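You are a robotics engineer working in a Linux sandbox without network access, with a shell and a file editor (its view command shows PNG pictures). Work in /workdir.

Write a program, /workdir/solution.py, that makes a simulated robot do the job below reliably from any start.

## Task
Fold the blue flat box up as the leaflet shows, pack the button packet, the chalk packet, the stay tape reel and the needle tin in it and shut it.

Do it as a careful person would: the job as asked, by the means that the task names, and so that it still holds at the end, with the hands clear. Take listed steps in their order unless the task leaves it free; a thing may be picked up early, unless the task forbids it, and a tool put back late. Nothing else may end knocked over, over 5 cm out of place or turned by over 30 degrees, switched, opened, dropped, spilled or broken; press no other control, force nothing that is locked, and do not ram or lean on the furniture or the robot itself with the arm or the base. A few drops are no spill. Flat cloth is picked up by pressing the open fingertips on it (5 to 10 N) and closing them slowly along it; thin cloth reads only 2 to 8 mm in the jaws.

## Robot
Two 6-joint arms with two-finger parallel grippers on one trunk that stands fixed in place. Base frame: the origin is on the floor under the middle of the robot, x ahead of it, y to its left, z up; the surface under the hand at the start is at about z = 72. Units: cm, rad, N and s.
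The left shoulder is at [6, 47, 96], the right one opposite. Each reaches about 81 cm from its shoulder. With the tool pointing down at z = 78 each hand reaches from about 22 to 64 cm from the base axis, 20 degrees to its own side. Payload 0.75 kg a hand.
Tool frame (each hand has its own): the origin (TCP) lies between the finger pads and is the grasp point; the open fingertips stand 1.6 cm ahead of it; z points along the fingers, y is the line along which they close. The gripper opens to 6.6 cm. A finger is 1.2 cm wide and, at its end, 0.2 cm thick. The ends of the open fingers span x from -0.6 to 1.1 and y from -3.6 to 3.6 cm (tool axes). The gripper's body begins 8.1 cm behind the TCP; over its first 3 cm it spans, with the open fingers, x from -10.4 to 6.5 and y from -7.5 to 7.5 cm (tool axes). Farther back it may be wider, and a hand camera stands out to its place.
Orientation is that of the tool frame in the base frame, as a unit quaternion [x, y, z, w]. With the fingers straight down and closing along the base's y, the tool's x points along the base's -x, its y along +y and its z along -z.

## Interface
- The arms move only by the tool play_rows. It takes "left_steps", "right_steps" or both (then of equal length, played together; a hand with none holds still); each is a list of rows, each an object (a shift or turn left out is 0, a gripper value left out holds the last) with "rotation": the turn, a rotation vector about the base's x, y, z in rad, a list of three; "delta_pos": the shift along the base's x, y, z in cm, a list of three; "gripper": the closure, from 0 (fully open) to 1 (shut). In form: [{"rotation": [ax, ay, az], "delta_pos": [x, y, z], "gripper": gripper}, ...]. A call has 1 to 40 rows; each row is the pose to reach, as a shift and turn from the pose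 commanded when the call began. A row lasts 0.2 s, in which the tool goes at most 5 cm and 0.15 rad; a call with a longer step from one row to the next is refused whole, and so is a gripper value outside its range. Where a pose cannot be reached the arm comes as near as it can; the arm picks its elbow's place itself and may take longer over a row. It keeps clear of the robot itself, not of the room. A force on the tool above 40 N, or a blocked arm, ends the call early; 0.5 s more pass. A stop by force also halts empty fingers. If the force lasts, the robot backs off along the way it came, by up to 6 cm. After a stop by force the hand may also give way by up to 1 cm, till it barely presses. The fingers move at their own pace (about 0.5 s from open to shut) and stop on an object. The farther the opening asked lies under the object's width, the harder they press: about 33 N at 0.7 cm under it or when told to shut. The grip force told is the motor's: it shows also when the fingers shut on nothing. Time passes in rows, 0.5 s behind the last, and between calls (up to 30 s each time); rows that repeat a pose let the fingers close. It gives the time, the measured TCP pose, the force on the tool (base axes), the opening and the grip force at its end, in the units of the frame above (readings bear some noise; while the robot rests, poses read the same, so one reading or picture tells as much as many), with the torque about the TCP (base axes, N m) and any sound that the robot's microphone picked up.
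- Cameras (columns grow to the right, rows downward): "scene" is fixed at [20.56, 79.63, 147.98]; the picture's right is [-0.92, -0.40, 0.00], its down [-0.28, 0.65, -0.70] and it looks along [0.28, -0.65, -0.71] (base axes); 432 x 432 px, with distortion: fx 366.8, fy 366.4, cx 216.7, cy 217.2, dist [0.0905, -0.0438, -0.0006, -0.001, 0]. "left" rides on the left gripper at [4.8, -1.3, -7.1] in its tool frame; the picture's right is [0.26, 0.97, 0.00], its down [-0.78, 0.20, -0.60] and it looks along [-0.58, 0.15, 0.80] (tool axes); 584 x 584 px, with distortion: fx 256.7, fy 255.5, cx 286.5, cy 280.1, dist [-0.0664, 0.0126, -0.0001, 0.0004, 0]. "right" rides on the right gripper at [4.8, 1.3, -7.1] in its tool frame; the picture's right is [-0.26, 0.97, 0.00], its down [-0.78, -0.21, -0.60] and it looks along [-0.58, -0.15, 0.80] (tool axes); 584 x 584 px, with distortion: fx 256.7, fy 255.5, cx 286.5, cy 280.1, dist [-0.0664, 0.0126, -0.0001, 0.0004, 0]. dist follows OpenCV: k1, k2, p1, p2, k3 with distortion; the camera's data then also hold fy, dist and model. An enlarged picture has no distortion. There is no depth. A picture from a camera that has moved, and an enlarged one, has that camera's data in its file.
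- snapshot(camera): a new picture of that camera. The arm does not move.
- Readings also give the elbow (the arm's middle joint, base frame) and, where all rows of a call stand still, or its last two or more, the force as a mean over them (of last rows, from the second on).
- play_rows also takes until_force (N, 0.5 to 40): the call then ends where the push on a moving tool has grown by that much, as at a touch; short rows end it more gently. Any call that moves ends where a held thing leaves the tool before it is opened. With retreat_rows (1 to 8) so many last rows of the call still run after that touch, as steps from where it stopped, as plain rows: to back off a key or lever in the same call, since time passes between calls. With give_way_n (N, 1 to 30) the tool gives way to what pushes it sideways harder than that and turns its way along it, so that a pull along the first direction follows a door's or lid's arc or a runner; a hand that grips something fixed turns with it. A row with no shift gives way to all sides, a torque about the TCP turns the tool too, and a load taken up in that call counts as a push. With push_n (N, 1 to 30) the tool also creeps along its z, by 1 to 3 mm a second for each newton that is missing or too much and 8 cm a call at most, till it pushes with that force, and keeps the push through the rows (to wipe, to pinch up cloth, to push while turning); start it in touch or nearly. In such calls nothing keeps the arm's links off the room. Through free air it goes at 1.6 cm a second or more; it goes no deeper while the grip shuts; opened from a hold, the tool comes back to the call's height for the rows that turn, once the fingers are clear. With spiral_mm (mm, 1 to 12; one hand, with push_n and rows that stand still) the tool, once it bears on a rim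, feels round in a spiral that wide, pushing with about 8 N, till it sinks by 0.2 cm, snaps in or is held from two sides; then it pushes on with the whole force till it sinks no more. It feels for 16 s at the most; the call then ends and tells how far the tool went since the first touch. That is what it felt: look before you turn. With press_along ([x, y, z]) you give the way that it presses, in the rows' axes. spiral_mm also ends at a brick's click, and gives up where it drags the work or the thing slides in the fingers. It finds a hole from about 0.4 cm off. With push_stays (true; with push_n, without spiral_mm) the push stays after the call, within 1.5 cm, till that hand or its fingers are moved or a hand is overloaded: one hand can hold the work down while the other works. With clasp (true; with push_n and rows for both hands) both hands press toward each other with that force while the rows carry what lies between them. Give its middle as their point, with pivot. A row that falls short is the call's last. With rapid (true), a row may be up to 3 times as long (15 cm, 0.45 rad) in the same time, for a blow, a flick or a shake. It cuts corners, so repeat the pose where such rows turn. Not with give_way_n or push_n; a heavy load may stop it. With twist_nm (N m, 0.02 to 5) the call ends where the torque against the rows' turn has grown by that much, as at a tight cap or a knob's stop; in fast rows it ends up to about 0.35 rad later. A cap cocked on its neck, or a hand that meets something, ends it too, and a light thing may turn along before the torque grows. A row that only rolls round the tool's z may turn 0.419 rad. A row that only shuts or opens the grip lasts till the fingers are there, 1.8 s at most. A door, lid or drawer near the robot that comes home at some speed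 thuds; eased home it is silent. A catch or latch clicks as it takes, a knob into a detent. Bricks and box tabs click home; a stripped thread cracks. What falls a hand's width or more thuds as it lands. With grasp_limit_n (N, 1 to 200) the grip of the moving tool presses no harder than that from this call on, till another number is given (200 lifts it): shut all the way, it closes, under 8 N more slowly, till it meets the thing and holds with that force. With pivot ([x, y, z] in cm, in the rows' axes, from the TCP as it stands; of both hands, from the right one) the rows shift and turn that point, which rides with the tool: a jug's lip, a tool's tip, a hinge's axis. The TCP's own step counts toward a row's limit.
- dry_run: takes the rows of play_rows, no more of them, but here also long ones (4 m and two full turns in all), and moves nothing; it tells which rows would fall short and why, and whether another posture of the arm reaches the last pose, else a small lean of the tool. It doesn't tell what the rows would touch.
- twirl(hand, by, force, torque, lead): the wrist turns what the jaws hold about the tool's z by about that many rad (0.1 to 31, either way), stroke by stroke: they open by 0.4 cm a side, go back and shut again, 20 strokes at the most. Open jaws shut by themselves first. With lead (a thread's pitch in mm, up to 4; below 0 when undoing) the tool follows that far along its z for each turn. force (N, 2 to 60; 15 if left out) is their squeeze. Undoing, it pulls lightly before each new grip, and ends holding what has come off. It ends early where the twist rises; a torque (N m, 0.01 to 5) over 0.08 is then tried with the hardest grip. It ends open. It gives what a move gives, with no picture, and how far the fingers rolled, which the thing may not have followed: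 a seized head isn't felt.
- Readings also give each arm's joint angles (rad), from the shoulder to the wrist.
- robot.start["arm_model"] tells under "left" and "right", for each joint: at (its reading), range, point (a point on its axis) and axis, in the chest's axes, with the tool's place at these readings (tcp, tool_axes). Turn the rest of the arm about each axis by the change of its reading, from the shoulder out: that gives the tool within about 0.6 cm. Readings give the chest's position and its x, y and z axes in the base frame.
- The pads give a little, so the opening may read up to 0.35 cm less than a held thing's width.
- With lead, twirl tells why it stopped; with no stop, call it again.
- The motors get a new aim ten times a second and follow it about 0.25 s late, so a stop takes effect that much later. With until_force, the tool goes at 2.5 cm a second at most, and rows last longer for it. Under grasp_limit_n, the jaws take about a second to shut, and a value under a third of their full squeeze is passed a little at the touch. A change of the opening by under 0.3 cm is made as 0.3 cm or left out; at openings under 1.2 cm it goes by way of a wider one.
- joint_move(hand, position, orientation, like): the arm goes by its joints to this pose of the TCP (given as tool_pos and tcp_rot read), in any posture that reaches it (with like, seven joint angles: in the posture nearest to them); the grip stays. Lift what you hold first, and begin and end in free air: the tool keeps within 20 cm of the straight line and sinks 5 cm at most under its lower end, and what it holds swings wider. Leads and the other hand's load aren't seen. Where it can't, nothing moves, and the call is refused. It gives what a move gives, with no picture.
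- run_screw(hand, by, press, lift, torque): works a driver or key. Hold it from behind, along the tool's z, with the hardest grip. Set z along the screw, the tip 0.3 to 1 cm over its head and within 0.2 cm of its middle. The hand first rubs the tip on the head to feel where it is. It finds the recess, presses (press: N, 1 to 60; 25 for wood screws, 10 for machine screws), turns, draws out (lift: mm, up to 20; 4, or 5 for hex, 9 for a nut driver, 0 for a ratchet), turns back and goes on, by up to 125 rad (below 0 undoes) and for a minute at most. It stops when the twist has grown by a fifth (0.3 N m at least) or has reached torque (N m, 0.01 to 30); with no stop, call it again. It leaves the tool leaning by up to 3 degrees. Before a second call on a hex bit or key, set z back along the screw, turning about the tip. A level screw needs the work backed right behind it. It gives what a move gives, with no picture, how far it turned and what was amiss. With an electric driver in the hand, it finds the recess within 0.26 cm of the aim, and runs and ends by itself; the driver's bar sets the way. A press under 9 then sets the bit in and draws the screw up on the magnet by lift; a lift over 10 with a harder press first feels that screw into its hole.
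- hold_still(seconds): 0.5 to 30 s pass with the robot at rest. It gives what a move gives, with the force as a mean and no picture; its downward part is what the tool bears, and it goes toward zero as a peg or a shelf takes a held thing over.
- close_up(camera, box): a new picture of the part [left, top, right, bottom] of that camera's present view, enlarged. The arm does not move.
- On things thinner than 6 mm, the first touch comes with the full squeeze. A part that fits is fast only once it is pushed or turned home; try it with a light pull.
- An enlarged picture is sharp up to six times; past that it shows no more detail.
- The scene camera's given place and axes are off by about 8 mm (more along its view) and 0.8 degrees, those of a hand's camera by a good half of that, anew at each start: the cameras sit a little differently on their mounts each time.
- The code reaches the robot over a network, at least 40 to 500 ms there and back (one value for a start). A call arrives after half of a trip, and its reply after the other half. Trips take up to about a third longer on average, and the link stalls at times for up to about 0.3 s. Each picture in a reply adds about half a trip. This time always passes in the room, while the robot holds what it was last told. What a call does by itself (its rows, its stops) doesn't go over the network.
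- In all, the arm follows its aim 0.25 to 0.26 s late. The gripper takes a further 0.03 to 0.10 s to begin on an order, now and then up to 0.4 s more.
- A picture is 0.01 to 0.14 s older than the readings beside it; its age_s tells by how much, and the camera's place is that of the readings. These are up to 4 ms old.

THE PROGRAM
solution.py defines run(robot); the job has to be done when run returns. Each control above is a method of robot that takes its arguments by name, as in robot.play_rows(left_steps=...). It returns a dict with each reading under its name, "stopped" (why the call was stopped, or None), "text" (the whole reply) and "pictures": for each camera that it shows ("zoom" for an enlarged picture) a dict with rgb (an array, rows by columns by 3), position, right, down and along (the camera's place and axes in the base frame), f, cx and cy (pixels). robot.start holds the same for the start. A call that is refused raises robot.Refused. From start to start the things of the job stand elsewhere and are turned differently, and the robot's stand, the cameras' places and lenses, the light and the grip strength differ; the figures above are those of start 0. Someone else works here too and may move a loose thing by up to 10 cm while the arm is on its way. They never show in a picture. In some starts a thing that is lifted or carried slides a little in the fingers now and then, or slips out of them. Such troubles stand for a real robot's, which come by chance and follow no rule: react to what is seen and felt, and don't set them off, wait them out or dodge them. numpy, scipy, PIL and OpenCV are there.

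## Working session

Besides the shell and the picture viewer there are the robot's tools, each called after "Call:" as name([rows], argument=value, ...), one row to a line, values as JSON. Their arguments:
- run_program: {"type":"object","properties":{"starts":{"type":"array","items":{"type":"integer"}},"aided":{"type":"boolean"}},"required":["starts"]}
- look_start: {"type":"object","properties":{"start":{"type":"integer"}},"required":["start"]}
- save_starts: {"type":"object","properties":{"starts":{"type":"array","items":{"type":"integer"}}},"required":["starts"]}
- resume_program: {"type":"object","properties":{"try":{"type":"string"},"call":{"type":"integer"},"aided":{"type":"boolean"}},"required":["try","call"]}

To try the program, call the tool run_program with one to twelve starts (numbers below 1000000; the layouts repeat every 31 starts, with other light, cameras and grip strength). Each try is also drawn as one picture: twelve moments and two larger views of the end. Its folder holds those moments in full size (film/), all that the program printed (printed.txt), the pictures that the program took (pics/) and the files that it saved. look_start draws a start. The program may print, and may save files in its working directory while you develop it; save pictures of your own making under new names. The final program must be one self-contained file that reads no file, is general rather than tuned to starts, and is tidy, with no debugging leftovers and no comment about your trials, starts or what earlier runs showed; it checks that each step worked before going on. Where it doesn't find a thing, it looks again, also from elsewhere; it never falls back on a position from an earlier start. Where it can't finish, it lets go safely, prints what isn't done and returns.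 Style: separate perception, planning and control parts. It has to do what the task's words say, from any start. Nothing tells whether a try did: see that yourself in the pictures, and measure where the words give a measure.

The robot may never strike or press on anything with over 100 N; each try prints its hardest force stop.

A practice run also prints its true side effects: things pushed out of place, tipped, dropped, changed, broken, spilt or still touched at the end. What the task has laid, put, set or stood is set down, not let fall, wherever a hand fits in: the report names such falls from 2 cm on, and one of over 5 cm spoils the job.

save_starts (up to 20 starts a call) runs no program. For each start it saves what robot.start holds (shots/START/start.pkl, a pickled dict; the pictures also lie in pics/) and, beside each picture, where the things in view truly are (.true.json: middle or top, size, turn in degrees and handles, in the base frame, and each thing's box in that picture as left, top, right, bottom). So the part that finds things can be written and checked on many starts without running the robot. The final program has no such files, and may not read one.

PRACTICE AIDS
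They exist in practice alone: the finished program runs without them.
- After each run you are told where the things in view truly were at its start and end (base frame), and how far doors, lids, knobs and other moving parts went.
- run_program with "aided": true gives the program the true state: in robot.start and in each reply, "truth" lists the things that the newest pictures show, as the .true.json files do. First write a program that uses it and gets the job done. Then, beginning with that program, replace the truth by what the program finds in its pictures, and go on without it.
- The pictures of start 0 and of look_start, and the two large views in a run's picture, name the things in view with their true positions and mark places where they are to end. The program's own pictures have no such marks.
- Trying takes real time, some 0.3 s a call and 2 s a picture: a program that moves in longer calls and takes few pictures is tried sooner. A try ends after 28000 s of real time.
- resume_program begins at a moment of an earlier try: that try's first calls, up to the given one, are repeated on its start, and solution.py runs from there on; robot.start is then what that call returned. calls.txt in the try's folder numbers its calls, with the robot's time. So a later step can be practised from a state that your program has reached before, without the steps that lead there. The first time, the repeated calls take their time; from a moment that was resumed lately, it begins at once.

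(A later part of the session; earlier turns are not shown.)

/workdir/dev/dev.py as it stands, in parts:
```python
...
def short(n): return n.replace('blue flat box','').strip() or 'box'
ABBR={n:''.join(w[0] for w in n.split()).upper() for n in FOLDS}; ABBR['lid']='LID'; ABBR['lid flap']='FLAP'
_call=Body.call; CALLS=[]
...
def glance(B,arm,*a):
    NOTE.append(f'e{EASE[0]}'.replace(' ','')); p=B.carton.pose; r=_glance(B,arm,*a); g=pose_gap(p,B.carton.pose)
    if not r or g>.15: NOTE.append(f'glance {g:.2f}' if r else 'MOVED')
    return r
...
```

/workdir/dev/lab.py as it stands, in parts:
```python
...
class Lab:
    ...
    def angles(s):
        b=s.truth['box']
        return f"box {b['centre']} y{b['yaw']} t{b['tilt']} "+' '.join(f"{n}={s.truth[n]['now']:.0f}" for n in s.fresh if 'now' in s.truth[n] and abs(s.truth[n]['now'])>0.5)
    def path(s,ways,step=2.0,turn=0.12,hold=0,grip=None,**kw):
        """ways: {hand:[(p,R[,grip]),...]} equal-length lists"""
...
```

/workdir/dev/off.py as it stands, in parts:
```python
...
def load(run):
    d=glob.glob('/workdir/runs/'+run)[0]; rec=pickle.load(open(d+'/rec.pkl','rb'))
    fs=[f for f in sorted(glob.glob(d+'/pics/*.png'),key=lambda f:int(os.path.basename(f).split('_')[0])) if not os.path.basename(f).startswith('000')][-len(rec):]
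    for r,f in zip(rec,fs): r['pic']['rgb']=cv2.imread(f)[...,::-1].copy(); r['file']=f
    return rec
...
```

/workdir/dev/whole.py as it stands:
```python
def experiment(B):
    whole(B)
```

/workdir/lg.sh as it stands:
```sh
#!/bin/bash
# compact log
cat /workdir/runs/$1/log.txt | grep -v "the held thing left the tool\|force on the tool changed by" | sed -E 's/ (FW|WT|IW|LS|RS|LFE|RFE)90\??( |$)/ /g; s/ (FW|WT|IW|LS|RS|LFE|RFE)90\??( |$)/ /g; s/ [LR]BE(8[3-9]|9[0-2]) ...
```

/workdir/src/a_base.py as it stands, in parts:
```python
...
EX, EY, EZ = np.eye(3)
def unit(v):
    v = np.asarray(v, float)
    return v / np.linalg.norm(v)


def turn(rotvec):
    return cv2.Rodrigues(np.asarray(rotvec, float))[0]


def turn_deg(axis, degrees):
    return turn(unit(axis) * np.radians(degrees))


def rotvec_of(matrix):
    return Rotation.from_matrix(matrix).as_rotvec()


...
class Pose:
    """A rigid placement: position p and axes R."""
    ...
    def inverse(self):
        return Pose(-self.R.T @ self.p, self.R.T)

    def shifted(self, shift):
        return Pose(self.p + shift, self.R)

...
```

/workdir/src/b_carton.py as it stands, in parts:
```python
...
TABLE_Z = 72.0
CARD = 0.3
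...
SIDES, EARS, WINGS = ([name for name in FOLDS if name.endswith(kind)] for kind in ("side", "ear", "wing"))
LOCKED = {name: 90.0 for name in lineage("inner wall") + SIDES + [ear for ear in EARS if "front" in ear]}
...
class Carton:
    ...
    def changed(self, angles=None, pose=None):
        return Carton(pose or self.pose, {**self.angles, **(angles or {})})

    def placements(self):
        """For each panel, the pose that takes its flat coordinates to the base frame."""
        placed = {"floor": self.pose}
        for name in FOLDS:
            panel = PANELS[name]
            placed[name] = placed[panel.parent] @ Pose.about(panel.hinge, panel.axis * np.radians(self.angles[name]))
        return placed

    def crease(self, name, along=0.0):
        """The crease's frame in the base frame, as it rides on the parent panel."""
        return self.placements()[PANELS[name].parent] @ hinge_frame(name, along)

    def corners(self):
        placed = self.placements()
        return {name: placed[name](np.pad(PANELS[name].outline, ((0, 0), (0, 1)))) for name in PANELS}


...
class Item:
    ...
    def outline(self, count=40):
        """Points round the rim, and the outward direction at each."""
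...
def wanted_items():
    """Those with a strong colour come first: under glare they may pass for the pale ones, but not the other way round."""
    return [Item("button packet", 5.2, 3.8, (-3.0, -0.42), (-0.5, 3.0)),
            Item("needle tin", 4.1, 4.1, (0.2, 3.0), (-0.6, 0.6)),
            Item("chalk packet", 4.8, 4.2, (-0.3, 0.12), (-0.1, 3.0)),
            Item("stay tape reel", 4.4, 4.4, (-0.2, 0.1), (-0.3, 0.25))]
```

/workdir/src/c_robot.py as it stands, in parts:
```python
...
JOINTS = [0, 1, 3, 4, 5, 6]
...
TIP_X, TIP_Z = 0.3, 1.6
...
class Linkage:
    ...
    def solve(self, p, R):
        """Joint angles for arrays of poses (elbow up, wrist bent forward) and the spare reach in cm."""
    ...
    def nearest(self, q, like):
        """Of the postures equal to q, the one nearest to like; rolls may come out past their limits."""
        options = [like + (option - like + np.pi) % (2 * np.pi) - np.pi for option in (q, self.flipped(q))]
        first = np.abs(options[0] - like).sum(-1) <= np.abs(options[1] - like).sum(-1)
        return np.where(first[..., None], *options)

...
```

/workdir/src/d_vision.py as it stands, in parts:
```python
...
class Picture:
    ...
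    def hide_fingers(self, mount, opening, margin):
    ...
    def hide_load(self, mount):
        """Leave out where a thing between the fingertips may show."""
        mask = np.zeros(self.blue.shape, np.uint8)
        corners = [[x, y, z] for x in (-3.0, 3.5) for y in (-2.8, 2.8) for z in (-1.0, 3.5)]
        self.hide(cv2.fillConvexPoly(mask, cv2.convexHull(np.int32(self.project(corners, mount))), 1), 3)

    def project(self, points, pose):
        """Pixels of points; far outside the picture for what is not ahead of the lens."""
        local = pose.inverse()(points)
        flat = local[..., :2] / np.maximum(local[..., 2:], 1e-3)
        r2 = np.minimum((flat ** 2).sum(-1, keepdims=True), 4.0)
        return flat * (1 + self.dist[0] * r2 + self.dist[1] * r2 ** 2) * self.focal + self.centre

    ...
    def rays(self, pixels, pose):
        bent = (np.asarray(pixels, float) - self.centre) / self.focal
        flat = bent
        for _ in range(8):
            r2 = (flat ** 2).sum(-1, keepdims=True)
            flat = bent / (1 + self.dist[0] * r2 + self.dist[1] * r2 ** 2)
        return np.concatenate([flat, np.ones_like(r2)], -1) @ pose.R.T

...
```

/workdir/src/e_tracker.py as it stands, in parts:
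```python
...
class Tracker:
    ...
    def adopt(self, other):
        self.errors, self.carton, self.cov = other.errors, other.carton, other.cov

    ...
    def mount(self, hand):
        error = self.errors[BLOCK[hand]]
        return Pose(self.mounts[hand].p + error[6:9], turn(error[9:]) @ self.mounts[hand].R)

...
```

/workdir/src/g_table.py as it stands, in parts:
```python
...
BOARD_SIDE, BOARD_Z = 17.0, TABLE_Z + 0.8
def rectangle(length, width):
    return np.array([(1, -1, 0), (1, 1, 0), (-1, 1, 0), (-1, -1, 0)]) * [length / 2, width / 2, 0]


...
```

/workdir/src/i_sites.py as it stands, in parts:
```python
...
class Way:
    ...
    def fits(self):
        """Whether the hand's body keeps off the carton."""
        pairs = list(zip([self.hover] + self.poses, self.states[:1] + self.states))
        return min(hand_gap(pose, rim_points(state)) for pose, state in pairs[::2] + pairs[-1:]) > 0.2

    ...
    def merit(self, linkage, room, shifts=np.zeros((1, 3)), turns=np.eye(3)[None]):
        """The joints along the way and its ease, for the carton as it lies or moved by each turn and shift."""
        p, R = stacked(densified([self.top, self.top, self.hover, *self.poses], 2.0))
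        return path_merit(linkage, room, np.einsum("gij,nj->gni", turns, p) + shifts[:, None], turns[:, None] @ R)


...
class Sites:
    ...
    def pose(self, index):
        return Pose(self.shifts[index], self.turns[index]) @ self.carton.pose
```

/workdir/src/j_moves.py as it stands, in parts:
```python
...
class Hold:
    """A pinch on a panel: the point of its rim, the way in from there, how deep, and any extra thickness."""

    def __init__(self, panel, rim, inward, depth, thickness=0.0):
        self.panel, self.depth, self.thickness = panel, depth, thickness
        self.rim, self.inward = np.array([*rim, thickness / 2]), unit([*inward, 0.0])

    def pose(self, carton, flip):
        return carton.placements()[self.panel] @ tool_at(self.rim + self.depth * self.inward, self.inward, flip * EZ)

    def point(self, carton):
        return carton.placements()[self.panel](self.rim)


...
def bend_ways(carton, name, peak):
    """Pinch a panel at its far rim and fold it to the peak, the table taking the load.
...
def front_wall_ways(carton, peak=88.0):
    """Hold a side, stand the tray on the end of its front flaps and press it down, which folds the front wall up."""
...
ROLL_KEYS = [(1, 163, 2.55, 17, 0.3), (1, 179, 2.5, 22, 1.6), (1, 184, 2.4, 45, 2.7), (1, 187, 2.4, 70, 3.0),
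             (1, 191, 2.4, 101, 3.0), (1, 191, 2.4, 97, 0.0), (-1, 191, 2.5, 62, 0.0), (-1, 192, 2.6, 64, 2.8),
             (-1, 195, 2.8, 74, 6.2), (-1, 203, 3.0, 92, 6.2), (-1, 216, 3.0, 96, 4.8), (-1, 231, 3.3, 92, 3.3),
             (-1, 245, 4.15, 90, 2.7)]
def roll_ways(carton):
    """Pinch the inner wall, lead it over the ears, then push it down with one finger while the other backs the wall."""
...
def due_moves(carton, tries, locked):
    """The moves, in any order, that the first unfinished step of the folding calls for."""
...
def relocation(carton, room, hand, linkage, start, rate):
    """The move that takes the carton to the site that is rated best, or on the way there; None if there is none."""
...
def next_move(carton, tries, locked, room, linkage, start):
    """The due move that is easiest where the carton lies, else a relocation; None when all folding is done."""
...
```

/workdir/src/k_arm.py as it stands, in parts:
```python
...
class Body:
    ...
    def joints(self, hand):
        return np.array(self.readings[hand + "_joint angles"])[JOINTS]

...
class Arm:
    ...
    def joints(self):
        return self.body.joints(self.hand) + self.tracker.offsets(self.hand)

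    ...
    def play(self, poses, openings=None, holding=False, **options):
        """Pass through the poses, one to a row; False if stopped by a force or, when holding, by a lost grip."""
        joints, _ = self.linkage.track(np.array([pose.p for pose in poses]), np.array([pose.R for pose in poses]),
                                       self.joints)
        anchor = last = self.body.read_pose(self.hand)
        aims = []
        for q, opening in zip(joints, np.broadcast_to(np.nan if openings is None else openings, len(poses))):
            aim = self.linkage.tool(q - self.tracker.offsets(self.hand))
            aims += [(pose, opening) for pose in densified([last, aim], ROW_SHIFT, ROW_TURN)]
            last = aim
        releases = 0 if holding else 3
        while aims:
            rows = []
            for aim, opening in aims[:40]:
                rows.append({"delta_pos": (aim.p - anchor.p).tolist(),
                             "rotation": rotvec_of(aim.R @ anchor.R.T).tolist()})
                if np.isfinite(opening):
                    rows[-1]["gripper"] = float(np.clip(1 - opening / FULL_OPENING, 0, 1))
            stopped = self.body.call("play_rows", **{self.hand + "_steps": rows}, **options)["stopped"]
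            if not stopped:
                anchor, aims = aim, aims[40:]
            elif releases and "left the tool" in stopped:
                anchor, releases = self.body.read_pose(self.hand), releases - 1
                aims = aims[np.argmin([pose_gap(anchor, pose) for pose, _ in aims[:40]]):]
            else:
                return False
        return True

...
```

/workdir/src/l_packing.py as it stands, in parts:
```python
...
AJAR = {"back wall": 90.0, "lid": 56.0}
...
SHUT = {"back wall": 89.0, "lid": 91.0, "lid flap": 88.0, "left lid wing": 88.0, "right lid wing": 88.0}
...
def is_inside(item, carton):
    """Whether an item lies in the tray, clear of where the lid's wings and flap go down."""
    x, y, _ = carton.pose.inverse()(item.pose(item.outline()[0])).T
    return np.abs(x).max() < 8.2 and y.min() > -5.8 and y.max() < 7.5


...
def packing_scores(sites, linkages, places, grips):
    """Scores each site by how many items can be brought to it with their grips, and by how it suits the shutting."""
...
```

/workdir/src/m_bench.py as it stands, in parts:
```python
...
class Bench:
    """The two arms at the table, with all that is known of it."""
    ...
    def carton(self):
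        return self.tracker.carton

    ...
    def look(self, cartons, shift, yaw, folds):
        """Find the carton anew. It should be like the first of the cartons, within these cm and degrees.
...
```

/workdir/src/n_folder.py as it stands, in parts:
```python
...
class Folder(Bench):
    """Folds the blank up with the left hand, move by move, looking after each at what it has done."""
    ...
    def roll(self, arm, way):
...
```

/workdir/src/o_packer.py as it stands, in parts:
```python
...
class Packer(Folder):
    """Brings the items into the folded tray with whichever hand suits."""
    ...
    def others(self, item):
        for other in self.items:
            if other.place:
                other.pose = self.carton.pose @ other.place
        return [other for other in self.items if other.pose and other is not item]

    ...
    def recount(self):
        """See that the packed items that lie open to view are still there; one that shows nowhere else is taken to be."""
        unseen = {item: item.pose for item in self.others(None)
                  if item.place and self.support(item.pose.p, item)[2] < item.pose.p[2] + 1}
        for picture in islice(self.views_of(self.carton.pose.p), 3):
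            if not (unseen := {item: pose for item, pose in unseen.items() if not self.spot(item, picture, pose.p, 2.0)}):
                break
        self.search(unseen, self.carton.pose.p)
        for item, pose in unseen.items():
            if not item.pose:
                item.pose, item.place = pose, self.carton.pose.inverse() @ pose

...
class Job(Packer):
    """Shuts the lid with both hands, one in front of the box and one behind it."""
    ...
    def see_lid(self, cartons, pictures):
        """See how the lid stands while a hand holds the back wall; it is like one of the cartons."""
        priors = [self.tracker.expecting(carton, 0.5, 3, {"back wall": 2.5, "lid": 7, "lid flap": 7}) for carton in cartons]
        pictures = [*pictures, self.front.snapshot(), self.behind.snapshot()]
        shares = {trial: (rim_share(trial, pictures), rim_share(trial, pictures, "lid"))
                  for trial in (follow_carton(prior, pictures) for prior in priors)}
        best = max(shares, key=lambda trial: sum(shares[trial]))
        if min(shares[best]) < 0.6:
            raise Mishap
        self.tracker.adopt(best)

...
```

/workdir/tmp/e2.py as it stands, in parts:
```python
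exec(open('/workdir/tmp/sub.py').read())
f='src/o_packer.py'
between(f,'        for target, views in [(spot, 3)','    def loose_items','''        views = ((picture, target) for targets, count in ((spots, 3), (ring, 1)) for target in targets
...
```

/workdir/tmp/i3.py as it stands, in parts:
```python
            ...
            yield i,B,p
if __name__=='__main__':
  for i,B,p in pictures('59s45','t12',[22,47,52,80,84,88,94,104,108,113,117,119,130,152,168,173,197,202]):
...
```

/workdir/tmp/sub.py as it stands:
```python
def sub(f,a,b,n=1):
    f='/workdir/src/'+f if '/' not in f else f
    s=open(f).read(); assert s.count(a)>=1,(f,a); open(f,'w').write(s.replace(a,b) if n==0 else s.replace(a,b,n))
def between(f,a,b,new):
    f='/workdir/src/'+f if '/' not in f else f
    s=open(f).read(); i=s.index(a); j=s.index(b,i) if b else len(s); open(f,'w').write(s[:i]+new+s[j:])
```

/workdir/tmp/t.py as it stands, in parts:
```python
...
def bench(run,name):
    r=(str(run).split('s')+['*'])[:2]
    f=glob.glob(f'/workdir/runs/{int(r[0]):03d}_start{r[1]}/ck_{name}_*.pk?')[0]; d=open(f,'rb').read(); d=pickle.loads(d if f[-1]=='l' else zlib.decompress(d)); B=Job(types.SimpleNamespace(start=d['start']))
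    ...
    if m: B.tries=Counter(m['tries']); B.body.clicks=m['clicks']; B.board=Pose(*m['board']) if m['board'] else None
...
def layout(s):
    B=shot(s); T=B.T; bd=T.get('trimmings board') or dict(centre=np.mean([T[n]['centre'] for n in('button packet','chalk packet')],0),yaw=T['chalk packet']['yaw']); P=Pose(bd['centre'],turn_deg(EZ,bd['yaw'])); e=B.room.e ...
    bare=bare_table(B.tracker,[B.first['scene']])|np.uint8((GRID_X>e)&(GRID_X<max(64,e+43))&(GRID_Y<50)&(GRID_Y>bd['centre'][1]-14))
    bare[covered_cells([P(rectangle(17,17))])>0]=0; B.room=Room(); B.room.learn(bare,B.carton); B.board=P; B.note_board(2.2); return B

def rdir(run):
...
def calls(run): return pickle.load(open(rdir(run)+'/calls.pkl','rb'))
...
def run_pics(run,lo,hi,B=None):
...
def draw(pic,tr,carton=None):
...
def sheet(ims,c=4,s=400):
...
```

```bash
cd /workdir; cat > tmp/a.py <<'EOF'
exec(open('/workdir/tmp/t.py').read())
B=bench('80s74','m20'); c=B.carton
for w in bend_ways(c,'left lid wing',156)[:2]:
    cr=c.crease('left lid wing'); a=cr.inverse()@w.hold.pose(w.legs[0].states[-1],w.flip); n=cr.inverse()@w.legs[0].nudge
    print(a([TIP_X,0,TIP_Z]),a.R[:,2],a.R[:,1],'|',n([TIP_X,.65,TIP_Z]),n([TIP_X,-.65,TIP_Z]),n.R[:,2],n.R[:,1], w.legs[1].states[-1].angles['left lid wing'])
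for run,ck in (('80s74','m16'),('80s63','m16'),('80s79','m19'),('79s68','m17'),('80s71','m18'),('70s62','m14')):
    B=bench(run,ck); print(run,[round(float(w.merit(B.left.linkage,B.room)[1][0]),2) for w in roll_ways(B.carton)],end=' ')
    old=ROLL_KEYS[4:6]; ROLL_KEYS[4:6]=[(1,191,2.4,94,3.0),(1,191,2.4,88,0.0)]; print([round(float(w.merit(B.left.linkage,B.room)[1][0]),2) for w in roll_ways(B.carton)]); ROLL_KEYS[4:6]=old
B=bench('80s71','m19'); c=B.carton; print(due_moves(c,B.tries,False)[0].key)
for w in front_wall_ways(c):
    print(w.fits(), round(float(w.merit(B.left.linkage,B.room)[1][0]),2), end='; ')
print([round(min(v[:,2].min() for v in s.corners().values())-72,1) for s in w.states])
t=time.time(); m=next_move(c,B.tries,False,B.room,B.left.linkage,B.left.joints); print(m.key,time.time()-t)
B=bench('80s63','m45'); B.taught.append(B.right)
for arm in B.taught:
    m=relocation(B.carton,B.room,arm.hand,arm.linkage,arm.joints,lambda sites: packing_scores(sites,B.tracker.linkages,[],[])); print(arm.hand,m and (m.key,m.goal.p,m.goal.yaw))
EOF
python3 tmp/a.py
```

```text
[-1.19 -0.    0.96] [ 0.78  0.   -0.63] [-0.63 -0.   -0.78] | [-3.31 -0.    0.36] [-2.31 -0.    1.19] [ 0.64  0.   -0.77] [-0.77 -0.   -0.64] 94.38000000000001
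[-1.19  0.    0.96] [ 0.78  0.   -0.63] [0.63 0.   0.78] | [-2.31  0.    1.19] [-3.31  0.    0.36] [ 0.64  0.   -0.77] [0.77 0.   0.64] 94.38000000000001
80s74 [0.72, -1.07] [0.72, -0.95]
80s63 [-1.0, 0.76] [-0.87, 0.76]
80s79 [0.62, -0.71] [0.62, -0.59]
79s68 [0.74, -1.22] [0.74, -0.91]
80s71 [0.53, -1.09] [0.52, -0.9]
70s62 [-2.66, 0.8] [-2.66, 0.8]
('pinch', 'front wall')
True 0.1; True 0.2; False 0.22; False 0.45; True 0.27; True 0.09; False 0.26; False 0.29; [np.float64(-0.2), np.float64(-0.2), np.float64(-0.1), np.float64(-0.1), np.float64(-0.1), np.float64(-0.1), np.float64(-0.1), np.float64(-0.1), np.float64(-0.1), np.float64(-0.1), np.float64(-0.1), np.float64(-0.1), np.float64(-0.1), np.float64(-0.1), np.float64(-0.1), np.float64(-0.1), np.float64(-0.1), np.float64(-0.1), np.float64(-0.1), np.float64(-0.1), np.float64(-0.1), np.float64(-0.1), np.float64(-0.1), np.float64(-0.5), np.float64(-0.5), np.float64(-0.3), np.float64(-0.1), np.float64(-0.1), np.float64(-0.1), np.float64(-0.1), np.float64(-0.1), np.float64(-0.1), np.float64(-0.1), np.float64(-0.1), np.float64(-0.1), np.float64(-0.2)]
('pinch', 'front wall') 0.14239859580993652
left None
right (('pinch', 'floor'), array([31.7 ,  2.71, 71.91]), np.float64(-34.87801948986786))
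```

```bash
cd /workdir; python3 - <<'EOF'
import pickle
st=pickle.load(open('shots/5/start.pkl','rb')) if __import__('os').path.exists('shots/5') else None
print(st and list(st.keys()))
for c,p in st['pictures'].items(): print(c,{k:(v if k!='rgb' else v.shape) for k,v in p.items()})
print(st['text'][:300])
EOF
ls shots | tr '\n' ' '; cat mk.py
```

```text
['stopped', 'text', 'clock', 'left_tool_pos', 'left_tcp_rot', 'left_wrist_force', 'left_wrist_torque', 'left_grip_width', 'left_grip_force', 'left_joint angles', 'left_elbow', 'right_tool_pos', 'right_tcp_rot', 'right_wrist_force', 'right_wrist_torque', 'right_grip_width', 'right_grip_force', 'right_joint angles', 'right_elbow', 'chest position', 'chest axes', 'pictures', 'arm_model']
scene {'position': array([-16.14, -36.38, 135.31]), 'right': array([ 0.5588, -0.8293,  0.    ]), 'down': array([-0.4948, -0.3335, -0.8025]), 'along': array([ 0.6655,  0.4484, -0.5967]), 'f': 372.9, 'cx': 216.7, 'cy': 217.2, 'fy': 372.6, 'dist': array([ 0.0905, -0.0438, -0.0006, -0.001 ,  0.    ]), 'model': 'radial', 'age_s': 0.043, 'rgb': (432, 432, 3)}
right {'position': array([ 30.92, -20.54, 109.38]), 'right': array([ 0.2537,  0.9671, -0.015 ]), 'down': array([ 0.7839, -0.1965,  0.5889]), 'along': array([ 0.5666, -0.1611, -0.8081]), 'f': 256.7, 'cx': 286.5, 'cy': 280.1, 'fy': 255.5, 'dist': array([-0.0664,  0.0126, -0.0001,  0.0004,  0.    ]), 'model': 'radial', 'age_s': 0.032, 'rgb': (584, 584, 3)}
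left {'position': array([ 29.99,   5.35, 102.86]), 'right': array([-0.2516,  0.9675,  0.0226]), 'down': array([0.7844, 0.1902, 0.5903]), 'along': array([ 0.5669,  0.1663, -0.8068]), 'f': 256.7, 'cx': 286.5, 'cy': 280.1, 'fy': 255.5, 'dist': array([-0.0664,  0.0126, -0.0001,  0.0004,  0.    ]), 'model': 'radial', 'age_s': 0.037, 'rgb': (584, 584, 3)}
clock: 0.0
left_tool_pos: [34.64, 6.68, 95.76]
left_tcp_rot: [0.002, 1.0, 0.01, -0.006]
left_wrist_force: [0.4, -0.7, 0.9]
left_wrist_torque: [-0.01, 0.01, 0.0]
left_grip_width: 6.6
left_grip_force: 0.1
left_joint angles: [0.953, 0.522, 0.0, 1.161, 0.0, 1.484, 0.948]
left_elbow: [17.62, 30.6, 118.99
0 1 10 11 12 13 14 15 16 17 18 19 2 3 4 5 6 7 8 9 #!/usr/bin/env python3
"""mk.py experiment.py [run checkpoint] : dev build.  mk.py final : tidy build"""
import sys,glob,zlib,base64,os
src=''.join(open(f).read() for f in sorted(glob.glob('/workdir/src/*.py')))
if sys.argv[1]!='final':
    src+=open('/workdir/dev/dev.py').read()+'\n'+''.join(open(f).read()+'\n' for f in sys.argv[1].split(','))
    if len(sys.argv)>2:
        r=(sys.argv[2].split('s')+['*'])[:2]; f=glob.glob(f'/workdir/runs/{int(r[0]):03d}_start{r[1]}/ck_{sys.argv[3]}_*.pk?')[0]; n=int(f[:-4].split('_')[-1])
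        n=max(int(l.split()[0]) for l in open(os.path.dirname(f)+'/calls.txt') if 'hold_still' in l and int(l.split()[0])<=n)
        src+=f"\nCK={base64.b64encode((zlib.compress(open(f,'rb').read()) if f[-1]=='l' else open(f,'rb').read()))!r}\nCKN={n}\n"; print('resume',f.split('/')[-2],n)
compile(src,'solution.py','exec'); open('/workdir/solution.py','w').write(src)
```

```bash
cd /workdir; cat > tmp/mock.py <<'EOF'
"offline stand-in: ideal kinematics, flat-shaded pictures; for logic errors only"
exec(open('/workdir/tmp/t.py').read())
import traceback
COL={'button packet':(190,40,40),'needle tin':(50,140,110),'chalk packet':(225,215,150),'stay tape reel':(228,228,225)}
class Mock:
    class Refused(Exception): pass
    def __init__(s,n,slips=(),moves=()):
        B=layout(n); s.T=B.T; s.start=st=pickle.load(open(f'/workdir/shots/{n}/start.pkl','rb')); s.L=B.tracker.linkages; s.M=B.tracker.mounts; s.first=B.first
        s.carton=B.carton; s.board=Pose([*B.board.p[:2],BOARD_Z],B.board.R); s.edge=B.room.edge; s.r={k:v for k,v in st.items() if k!='pictures'}
        s.q={h:B.body.joints(h) for h in s.L}; s.w={h:6.6 for h in s.L}; s.g={h:0 for h in s.L}; s.items=wanted_items(); s.held=None; s.n=0; s.stop=0.22; s.slips=list(slips); s.moves=list(moves); s.lifts=0; s.text=''
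        for k,i in enumerate(s.items):
            t=s.T.get(i.name); i.pose=Pose([*t['centre'][:2],BOARD_Z],turn_deg(EZ,t['yaw']))
        s.sync(); st.update(s.r); st['pictures']={c:s.pic(c) for c in('scene','left','right')}
    def tool(s,h): return s.L[h].tool(s.q[h])
    def ground(s,p,item=None):
        z=TABLE_Z
        if (np.abs(s.carton.pose.inverse()(p)[:2])<[9.2,7.4]).all(): z+=CARD
        elif np.abs(s.board.inverse()(p)[:2]).max()<8.5: z=BOARD_Z
        return max([z]+[o.pose.p[2]+1.7 for o in s.items if item and o is not item and np.linalg.norm((o.pose.p-p)[:2])<2.5])
    def sync(s):
        for h in s.L:
            P=s.tool(h); s.r.update({h+'_tool_pos':P.p,h+'_tcp_rot':Rotation.from_matrix(P.R).as_quat(),h+'_joint angles':np.insert(s.q[h],2,0),h+'_grip_width':s.w[h],h+'_grip_force':s.g[h],h+'_wrist_force':np.zeros(3),h+'_wrist_torque':np.zeros(3)})
    def reply(s,stopped=None,**k):
        s.sync(); s.n+=1; t,s.text=s.text,''; return {**s.r,'stopped':stopped,'text':t,**k}
    def drop(s):
        i=s.held[1]; z=s.ground(i.pose.p,i); print(f'      {i.name} released {i.pose.p[2]-z:.1f} above',s.carton.pose.inverse()(i.pose.p).round(1)); i.pose=Pose([*i.pose.p[:2],z],turn_deg(EZ,i.pose.yaw)); s.held=None
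    def play_rows(s,left_steps=None,right_steps=None,**o):
        h='left' if left_steps else 'right'; A=s.tool(h); rows=left_steps or right_steps; assert len(rows)<=40; last=A
        for r in rows:
            P=Pose(A.p+r['delta_pos'],turn(r['rotation'])@A.R); assert np.linalg.norm(P.p-last.p)<5 and np.linalg.norm(rotvec_of(P.R@last.R.T))<.15; last=P
            s.q[h]=s.L[h].nearest(s.L[h].solve(P.p,P.R)[0],s.q[h])
            if s.held and s.held[0]==h:
                s.held[1].pose=P@s.held[2]
                if s.slips and s.slips[0][0]==s.lifts and np.linalg.norm(P.p-s.from_)>s.slips[0][1]:
                    s.slips.pop(0); print('      SLIP'); s.drop(); s.w[h]=0; return s.reply('the held thing left the tool')
            if 'gripper' in r:
                w=6.6*(1-r['gripper']); near=[i for i in s.items if np.linalg.norm(i.pose([0,0,1.7])-P.p)<1.6]; floor=s.stop
                if near and (s.w[h]>4.6 or s.held): floor=near[0].width
                if near and w<floor>3 and not s.held: s.held=(h,near[0],P.inverse()@near[0].pose); s.lifts+=1; s.from_=P.p
                if s.held and s.held[0]==h and w>floor: s.drop()
                s.w[h]=max(w,floor); s.g[h]=10*(w<floor)
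        return s.reply()
    def joint_move(s,hand,position,orientation,like):
        s.q[hand]=np.array(like)[JOINTS]
        if s.moves and s.moves[0][0](s):
            _,k,d=s.moves.pop(0); print('      MOVER',k,d)
            if k=='box': s.shift(Pose([*d,0])@s.carton.pose)
            else: i=s.items[k]; p=i.pose.p+[*d,0]; i.pose=Pose([*p[:2],s.ground(p,i)],i.pose.R)
        return s.reply()
    def shift(s,pose):
        for i in s.items:
            if is_inside(i,s.carton): i.pose=pose@s.carton.pose.inverse()@i.pose
        s.carton=s.carton.changed(pose=pose)
    def hold_still(s,seconds): assert .5<=seconds<=30; return s.reply()
    def snapshot(s,camera): return s.reply(pictures={camera:s.pic(camera)})
    def close_up(s,camera,box): return s.reply(pictures={'zoom':s.pic(camera,box)})
    def pic(s,c,box=None):
        f=s.first[c]; P=f.pose if c=='scene' else s.tool(c)@s.M[c]; d=dict(position=P.p,down=P.R[:,1],along=P.R[:,2],f=f.focal[0],fy=f.focal[1],cx=f.centre[0],cy=f.centre[1],dist=f.dist); V=copy.copy(f)
        if box: k=f.size[0]/(box[2]-box[0]); V.focal=f.focal*k; V.centre=(f.centre-box[:2])*k; V.dist=np.zeros(5); d.update(f=V.focal[0],fy=V.focal[1],cx=V.centre[0],cy=V.centre[1],dist=V.dist)
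        ray=V.rays(np.stack(np.meshgrid(*[np.arange(0,f.size[0],4.)]*2),-1)+1.5,P); hit=P.p+ray*((72-P.p[2])/np.minimum(ray[...,2:],-1e-3))
        im=cv2.resize(np.uint8(np.where((hit[...,:1]>s.edge)&(hit[...,:1]<68)&(np.abs(hit[...,1:2]-10)<62),(70,125,85),(150,130,150))),tuple(f.size))
        def poly(c3,col):
            pts=np.linspace(c3,np.roll(c3,-1,0),6,endpoint=False,axis=1).reshape(-1,3); pts=pts[P.inverse()(pts)[:,2]>.5]
            if len(pts)>2: cv2.fillPoly(im,[np.int32(np.clip(V.project(pts,P),-2e3,2e3)*16)],tuple(map(float,col)),cv2.LINE_AA,4)
        poly(s.board(rectangle(17,17)),(170,135,90)); faces=[]
        for n,pl in s.carton.placements().items():
            side=np.sign((P.p-pl.p)@pl.R[:,2]); c3=s.carton.corners()[n]+side*pl.R[:,2]*CARD/2
            faces.append((1e3 if n=='floor' else np.linalg.norm(c3.mean(0)-P.p),c3,np.array([50,90,200])*(.75+.3*side*pl.R[:,2]@unit([.5,.3,1]))))
        for i in s.items:
            o=i.outline()[0] if i.is_round else rectangle(i.length,i.width); top=i.pose(o+1.7*EZ); dist=np.linalg.norm(top.mean(0)-P.p)
            faces+=[(dist+.1+k/100,top-k*.17*EZ,np.array(COL[i.name])*.6) for k in range(1,11)]+[(dist,top,COL[i.name])]
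        for _,c3,col in sorted(faces,key=lambda t:-t[0]): poly(c3,col)
        if c!='scene': V.hidden=V.hidden*0; V.hide_fingers(s.M[c],s.w[c],1); im[V.fingers>0]=60
        return {**d,'rgb':im}
def trial(n,quick=True,**k):
    R=Mock(n,**k); P=Folder.perform; S={}
    for name in Folder.MOST_TRIES:
        def skill(B,arm,way,f=getattr(Folder,name),name=name):
            m=S['m']; R.stop=0.9 if name=='squeeze' or getattr(getattr(way,'hold',0),'thickness',0) else 0.22 if name!='pry' else 0
            if name=='roll':
                c=Folder.clamp; l=Folder.lead
                Job.lead=lambda *a:(l(*a),setattr(R,'stop',0)); Job.clamp=lambda *a:(setattr(R,'stop',.9),c(*a))
            f(B,arm,way); R.stop=0; R.carton=R.carton.changed(m.outcome)
            if name=='roll': R.text='heard: click, click'; del Job.lead,Job.clamp
            if m.goal: R.shift(m.goal)
        setattr(Job,name,skill)
    def perform(B,m): S['m']=m; P(B,m); print(f'#{R.n}',m.hand[0],m.key,f'({B.carton.pose.p[0]:.0f},{B.carton.pose.p[1]:.0f},{B.carton.pose.yaw:.0f})') if m.goal or not quick else 0
    def transfer(B,item,arm,way): print(f'#{R.n} transfer',item.name,arm.hand); Packer.transfer(B,item,arm,way); print('      ->',item.place and item.place.p.round(1))
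    def search(B,items,first): n=R.n; Packer.search(B,items,first); print(f'#{n}-{R.n} search',[i.name for i in items],'missing',[i.name for i in B.items if not i.pose])
    Job.perform=perform; Job.transfer=transfer; Job.search=search
    tr,cl,lg=Job.trace,Job.close_lid,Bench.let_go
    def trace(B,keys,step):
        tr(B,keys,step); R.carton=R.carton.changed(SHUT if S.get('t') else AJAR)
        if len(keys)>4: S['t']=1; R.carton=R.carton.changed(SHUT)
    def let_go(B): print('LET GO',sys.exc_info()[1]); lg(B)
    Job.trace=trace; Job.let_go=let_go
    if quick:
        def fold(B):
            R.carton=R.carton.changed({**LOCKED,**dict.fromkeys(EARS+WINGS,90),'lid flap':64,'back wall':39}); R.shift(Pose([38,38,72.15],turn_deg(EZ,quick if quick is not True else -25))); B.tracker.carton=R.carton; B.body.clicks=2
        Job.fold=fold
    t=time.time()
    try: run(R)
    except Exception: traceback.print_exc()
    print('calls',R.n,f'{time.time()-t:.0f}s',[(is_inside(i,R.carton),*R.carton.pose.inverse()(i.pose.p).round(1).tolist()) for i in R.items]); Job.trace=tr
    if quick: del Job.fold
    return R
if __name__=='__main__': R=eval(sys.argv[1])
EOF
(timeout 550 python3 tmp/mock.py "trial(5,False)" > tmp/m1.txt 2>&1 &) ; timeout 550 python3 tmp/mock.py "trial(9)" > tmp/m2.txt 2>&1; sleep 20; tail -30 tmp/m1.txt; echo; tail -40 tmp/m2.txt
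```

```text
#24-26 search [] missing []
#41 l ('pinch', 'floor') (32,10,7)
#58-60 search ['button packet', 'needle tin', 'chalk packet', 'stay tape reel'] missing []
#60 transfer chalk packet right
      chalk packet released -0.1 above [-3.9  3.5  0.1]
      -> [-3.9  3.5  0.1]
#73 transfer stay tape reel right
      stay tape reel released -0.1 above [ 3.9 -2.2  0.1]
      -> [ 4.  -2.2  0.1]
#86 transfer button packet right
      button packet released -0.1 above [-3.9 -2.2  0.1]
      -> [-3.9 -2.3  0.1]
#100 transfer needle tin left
      needle tin released -0.1 above [3.9 3.7 0.1]
      -> [4.  3.6 0.1]
#116-116 search [] missing []
Not done: shutting the lid flush.
calls 201 83s [(np.True_, -3.9, -2.2, 0.1), (np.True_, 3.9, 3.7, 0.1), (np.True_, -3.9, 3.5, 0.1), (np.True_, 3.9, -2.2, 0.1)]
```

```bash
cd /workdir; timeout 500 python3 -u tmp/mock.py "trial(3,slips=[(1,1.5),(3,14)],moves=[(lambda s:s.lifts==4 and not s.held,0,(0,-9)),(lambda s:s.lifts==5 and not s.held,'box',(3,4))])" 2>&1 | tail -50; cat tmp/m1.txt
```

```text
#24-26 search [] missing []
#41 l ('pinch', 'floor') (33,10,7)
#57-61 search ['button packet', 'needle tin', 'chalk packet', 'stay tape reel'] missing []
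#61 transfer chalk packet right
      SLIP
      chalk packet released 1.9 above [  5.3 -25.6   2.6]
#70-74 search ['button packet', 'needle tin', 'stay tape reel'] missing []
      -> None
#74 transfer chalk packet right
      chalk packet released -0.1 above [ 3.8 -2.3  0.1]
      -> [ 3.9 -2.3  0.1]
#87 transfer stay tape reel left
      SLIP
      stay tape reel released 6.0 above [ 1.9 -6.6  6.1]
#97-142 search ['stay tape reel'] missing ['stay tape reel']
#142-188 search ['button packet', 'needle tin'] missing ['stay tape reel']
      -> None
#188 transfer button packet left
      button packet released -0.1 above [-3.9  3.6  0.1]
      -> [-3.8  3.6  0.1]
#202 transfer needle tin right
      MOVER 0 (0, -9)
      needle tin released -0.1 above [-3.9 -2.2  0.1]
      -> [-3.8 -2.   0.1]
      MOVER box (3, 4)
#224-232 search ['button packet', 'needle tin', 'chalk packet'] missing []
#232 transfer button packet left
      button packet released 0.3 above [-8.4 -8.9  0.1]
#251-261 search ['chalk packet', 'stay tape reel'] missing []
      -> None
#261 transfer button packet left
      button packet released 1.6 above [-0.4  1.3  1.8]
#274-276 search ['button packet'] missing []
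      -> [-0.4  1.3  1.8]
#276 transfer stay tape reel left
      stay tape reel released 0.2 above [ 3.7 -2.1  2.1]
      -> [ 3.7 -2.   1.8]
#304 l ('pinch', 'floor') (32,10,7)
Not done: shutting the lid flush.
calls 383 133s [(np.True_, -0.4, 1.3, 0.1), (np.True_, -3.9, -2.2, 0.1), (np.True_, 3.8, -2.3, 0.1), (np.True_, 3.7, -2.1, 1.8)]
#49 l ('pry', 'left side') (42,19,-25)
#69 l ('pry', 'left side') (42,19,-25)
#84 l ('pinch', 'floor') (44,35,39)
#102 l ('pinch', 'left side') (44,35,39)
#127 l ('pry', 'right side') (44,35,39)
#147 l ('pry', 'right side') (44,35,39)
#163 l ('pinch', 'right side') (44,35,39)
#182 l ('pinch', 'left back ear') (44,35,39)
#202 l ('pinch', 'right back ear') (44,35,39)
#217 l ('pinch', 'floor') (37,34,7)
#236 l ('pinch', 'right front ear') (36,34,7)
#251 l ('pinch', 'floor') (49,34,-9)
#275 l ('pinch', 'left front ear') (49,34,-9)
#300 l ('pinch', 'front wall') (49,34,-9)
#318 l ('pinch', 'wall top') (49,34,-9)
#351 l ('roll', 'inner wall') (49,34,-9)
#374 l ('press', 'wall top') (49,34,-9)
#399 l ('pry', 'left lid wing') (49,34,-9)
#419 l ('pry', 'left lid wing') (49,34,-9)
#444 l ('pry', 'lid flap') (49,34,-9)
#464 l ('pry', 'lid flap') (49,34,-9)
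#479 l ('pinch', 'lid flap') (49,34,-9)
#494 l ('pinch', 'floor') (53,37,103)
#519 l ('pinch', 'left lid wing') (53,37,103)
#544 l ('pry', 'right lid wing') (53,37,103)
#564 l ('pry', 'right lid wing') (53,37,103)
#589 l ('pinch', 'right lid wing') (53,37,103)
#610 l ('pinch', 'back wall') (53,37,103)
#610-612 search [] missing []
#627 l ('pinch', 'floor') (36,-4,-1)
#642-644 search ['button packet', 'needle tin', 'chalk packet', 'stay tape reel'] missing []
#644 transfer needle tin right
      needle tin released -0.1 above [3.9 3.6 0.1]
      -> [4.  3.7 0.1]
#657 transfer button packet right
      button packet released -0.0 above [-3.9  3.6  0.1]
      -> [-3.8  3.7  0.1]
#671 transfer chalk packet right
      chalk packet released -0.1 above [-3.9 -2.2  0.1]
      -> [-3.8 -2.2  0.1]
#684 transfer stay tape reel right
      stay tape reel released -0.1 above [ 4.  -2.2  0.1]
      -> [ 4.  -2.2  0.1]
#699-699 search [] missing []
LET GO the lid would not stay down
LET GO the lid would not stay down
LET GO the lid would not stay down
Stopped, because the lid would not stay down.
LET GO the lid would not stay down
Not done: shutting the lid flush.
calls 855 247s [(np.True_, -3.9, 3.6, 0.1), (np.True_, 3.9, 3.6, 0.1), (np.True_, -3.9, -2.2, 0.1), (np.True_, 4.0, -2.2, 0.1)]
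```

```bash
cd /workdir; grep -h "MOVED" runs/07*/log.txt runs/080*/log.txt runs/06[0-9]*/log.txt | cut -c1-130 | head -20; ./lg.sh 079_start72 150 | grep -A4 "^t[0-9]" | head -30; python3 - <<'EOF'
exec(open('/workdir/tmp/t.py').read())
for n,(c,a,r) in enumerate(calls('79s72'),1):
    if 800<n<850: print(n,c[:4],a.get('camera',''),r.get('left_grip_width'),r.get('right_grip_width'),end=' | ')
EOF
```

```text
    e(3, 0.54) MOVED T(52.6,-17.6,73.6 y144 t0) (39.4,-3.1,-14)[-0.0,-0.1,0] FW90 WT90 IW90 BW39 FLAP63? LS90 LFE90 LBE91? LLW82? 
    e(3, 0.54) MOVED T(47.6,-24.7,73.6 y143 t0) (39.4,-3.1,-14)[0.0,-0.1,0] FW90 WT90 IW90 BW39 FLAP63? LS90 LFE90 LBE91? LLW82? R
    e(3, 0.54) MOVED T(47.6,-24.8,73.6 y143 t0) (39.4,-3.1,-14)[-0.0,-0.1,0] FW90 WT90 IW90 BW39 FLAP62? LS90 LFE90 LBE91? LLW82? 
    e(3, 0.54) MOVED T(47.7,-25.0,73.6 y142 t0) (39.4,-3.1,-14)[-0.0,-0.1,0] FW90 WT90 IW90 BW39 FLAP62? LS90 LFE90 LBE91? LLW82? 
    e(3, 0.54) MOVED T(47.5,-25.2,73.6 y141 t0) (39.4,-3.1,-14)[-0.0,-0.1,0] FW90 WT90 IW90 BW39 FLAP62? LS90 LFE90 LBE91? LLW82? 
    e(3, 0.54) MOVED T(47.5,-25.3,73.6 y141 t0) (39.4,-3.1,-14)[-0.0,-0.1,0] FW90 WT90 IW90 BW39 FLAP62? LS90 LFE90 LBE91? LLW82? 
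    e(3, 0.54) MOVED T(47.8,-25.4,73.6 y140 t0) (39.4,-3.1,-14)[-0.0,-0.1,0] FW90 WT90 IW90 BW39 FLAP62? LS90 LFE90 LBE91? LLW82? 
    e(1,0.73) glance 0.16 e(4,0.64) MOVED
    e(1, 0.73) MOVED T(36.1,-12.8,73.6 y-170 t0) (31.8,9.5,-7)[-0.1,-0.6,-2] FW90 WT90/86 IW90/93 BW37? FLAP66 LS90 LFE90 LBE90? L
t42 #931 button packet left lean 28 e0.63 to [3.9 3.6 0.1]
  #933 spot button l r6 0.50 NO T(42.1,-1.1,73.6 y103 t0)
  #933 spot button l r2 0.94 at [42.4 -1.3 72.8] err [ 0.3 -0.2  0. ] -1 
  #947 spot button l r6 0.97 at [46.5 42.8 72.3] err [ 0.3 -0.2  0. ] 0 IN [4.1 3.8 0.1]
    e(1,0.63) T(46.2,43.0,73.1 y28 t0) (51.7,40.9,117)[-0.3,0.2,1] BW37 FLAP63? LLW85? RBE85/89 RLW85
t43 #948 chalk packet left lean 0 e0.88 to [ 3.9 -2.2  0.2]
  #951 spot chalk  l r6 0.89 at [31.9  5.3 72.8] err [ 0.1 -0.   0. ] -1 
  #968 spot chalk  l r6 0.98 at [52.3 45.7 72.3] err [ 0.3 -0.2  0. ] -2 IN [ 4.1 -2.7  0.1]
    e(1,0.63) T(52.0,45.9,73.1 y-152 t0) (51.8,40.9,117)[-0.4,0.2,1] BW37 FLAP63? LLW85? RBE85/89 RLW85?
t44 #969 stay tape reel left lean 0 e0.63 to [-3.9  3.6  0.2]
  #971 spot stay t l r6 0.97 at [40.3  7.1 72.8] err [ 0.1 -0.2  0. ]  
  #985 spot stay t l r6 0.99 at [50.1 35.9 72.3] err [ 0.2 -0.1  0. ]  IN [-3.7  3.6  0.1]
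    e(1,0.63) T(49.9,36.0,73.1 y-140 t0) (51.7,40.9,117)[-0.3,0.2,1] BW37 FLAP63? LLW85 RBE85/89 RLW85?
t45 #986 needle tin left lean 15 e0.62 to [-3.9 -2.2  0.2]
  #989 spot needle l r6 0.77 at [33.9 -3.2 72.8] err [ 0.2 -0.1  0. ]  
  #1007 spot needle l r6 0.97 at [56.  38.6 72.3] err [ 0.2 -0.3  0. ]  IN [-3.9 -2.8  0.1]
    e(1,0.63) T(55.8,38.9,73.1 y-140 t0) (51.7,40.9,117)[-0.3,0.2,1] BW37 FLAP63? LLW84? RBE85/89 RLW85?
  #1009 spot button l r2 0.87 at [46.5 42.5 72.3] err [ 0.3 -0.4  0. ] 3 IN [3.8 3.9 0.1]
801 play  5.4 6.59 | 802 play  4.64 6.59 | 803 play  4.54 6.59 | 804 play  4.46 6.59 | 805 play  4.39 6.59 | 806 play  2.63 6.59 | 807 play  2.66 6.59 | 808 play  4.07 6.59 | 809 play  4.07 6.59 | 810 play  6.59 6.59 | 811 join  6.59 6.59 | 812 snap left None None | 813 join  6.59 6.59 | 814 snap left None None | 815 hold  6.59 6.59 | 816 join  6.59 6.59 | 817 snap left None None | 818 play  6.26 6.59 | 819 play  6.26 6.59 | 820 play  6.19 6.59 | 821 play  6.19 6.59 | 822 play  6.19 6.59 | 823 play  6.19 6.59 | 824 play  5.72 6.59 | 825 play  5.62 6.59 | 826 play  5.47 6.59 | 827 play  5.26 6.59 | 828 play  4.64 6.59 | 829 play  4.1 6.59 | 830 play  3.53 6.59 | 831 hold  3.53 6.59 | 832 play  2.92 6.59 | 833 play  2.92 6.59 | 834 play  4.32 6.59 | 835 play  4.32 6.59 | 836 play  6.59 6.59 | 837 join  6.59 6.59 | 838 snap left None None | 839 join  6.59 6.59 | 840 snap left None None | 841 hold  6.59 6.59 | 842 join  6.59 6.59 | 843 snap left None None | 844 play  5.8 6.59 | 845 play  5.8 6.59 | 846 play  5.8 6.59 | 847 play  5.72 6.59 | 848 play  5.72 6.59 | 849 play  5.18 6.59 | 
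```

```bash
cd /workdir; cat > tmp/gl.py <<'EOF'
exec(open('/workdir/tmp/t.py').read())
import re
rng=np.random.default_rng(0); ims=[]; tot=Counter()
for run in ('79s72','79s68','80s79','80s63'):
    C=calls(run)
    for f in sorted(glob.glob(rdir(run)+'/ck_t*.pkz')):
        name,n=re.findall(r'ck_(t\d+)_(\d+)',f)[0]; n=int(n); B=bench(run,name)
        ps=[p for p in run_pics(run,n,n+17,B) if p.camera!='scene' and 3.2<p.opening<5.6]
        if not ps: continue
        p=ps[0]; p.hide_load(B.tracker.mount(p.camera)); arm=B.arms[p.camera]; arm.snapshot=lambda:p; t0=copy.copy(B.tracker); res=[]
        for d in (0,2,2,3,3,5,5,7,7,10):
            B.tracker.adopt(t0); a=rng.uniform(0,6.28); B.tracker.carton=t0.carton.changed(pose=t0.carton.pose.shifted([d*np.cos(a),d*np.sin(a),0]))
            r=B.glance(arm,1.5); res.append('.' if r else 'X'); tot[d,r]+=1
        print(run,name,''.join(res)); ims.append(draw(p,t0))
print(sorted(tot.items())); sheet(ims[:12],4,350)
EOF
python3 tmp/gl.py
```

```text
79s72 t42 .XXXXXXXXX
79s72 t43 .XXXXXX.XX
79s72 t44 .XXXXXXXXX
79s72 t45 .XXXXXXXXX
79s68 t31 .XXXXXXX.X
79s68 t32 .XXXXXXX.X
79s68 t33 .X.XX...XX
79s68 t34 .XXXXXXXXX
79s68 t35 .XX.X..XX.
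79s68 t36 .XXXXXXXXX
79s68 t37 .XXXXXXXXX
80s79 t33 .XXXXXXXXX
80s79 t34 .XXXXXXXXX
80s79 t35 .XXXXXXXXX
80s79 t36 .XX.XXXX.X
80s63 t31 .XXXXXXXXX
80s63 t40 .XXXXXXX.X
80s63 t41 .XXXXXXXXX
80s63 t42 .XXXXX.XXX
80s63 t43 .XXXXXXXX.
[((0, True), 20), ((2, False), 39), ((2, True), 1), ((3, False), 38), ((3, True), 2), ((5, False), 35), ((5, True), 5), ((7, False), 34), ((7, True), 6), ((10, False), 18), ((10, True), 2)]
```

```bash
cd /workdir; python3 - <<'EOF'
exec(open('/workdir/tmp/sub.py').read())
sub('o_packer.py','''        unseen = {item: item.pose for item in self.others(None)
''','''        self.look([self.carton], 2, 8, {})
        unseen = {item: item.pose for item in self.others(None)
''')
EOF
./mk.py dev/pk.py,dev/whole.py && python3 -c "import solution"
```

```text
(no output)
```

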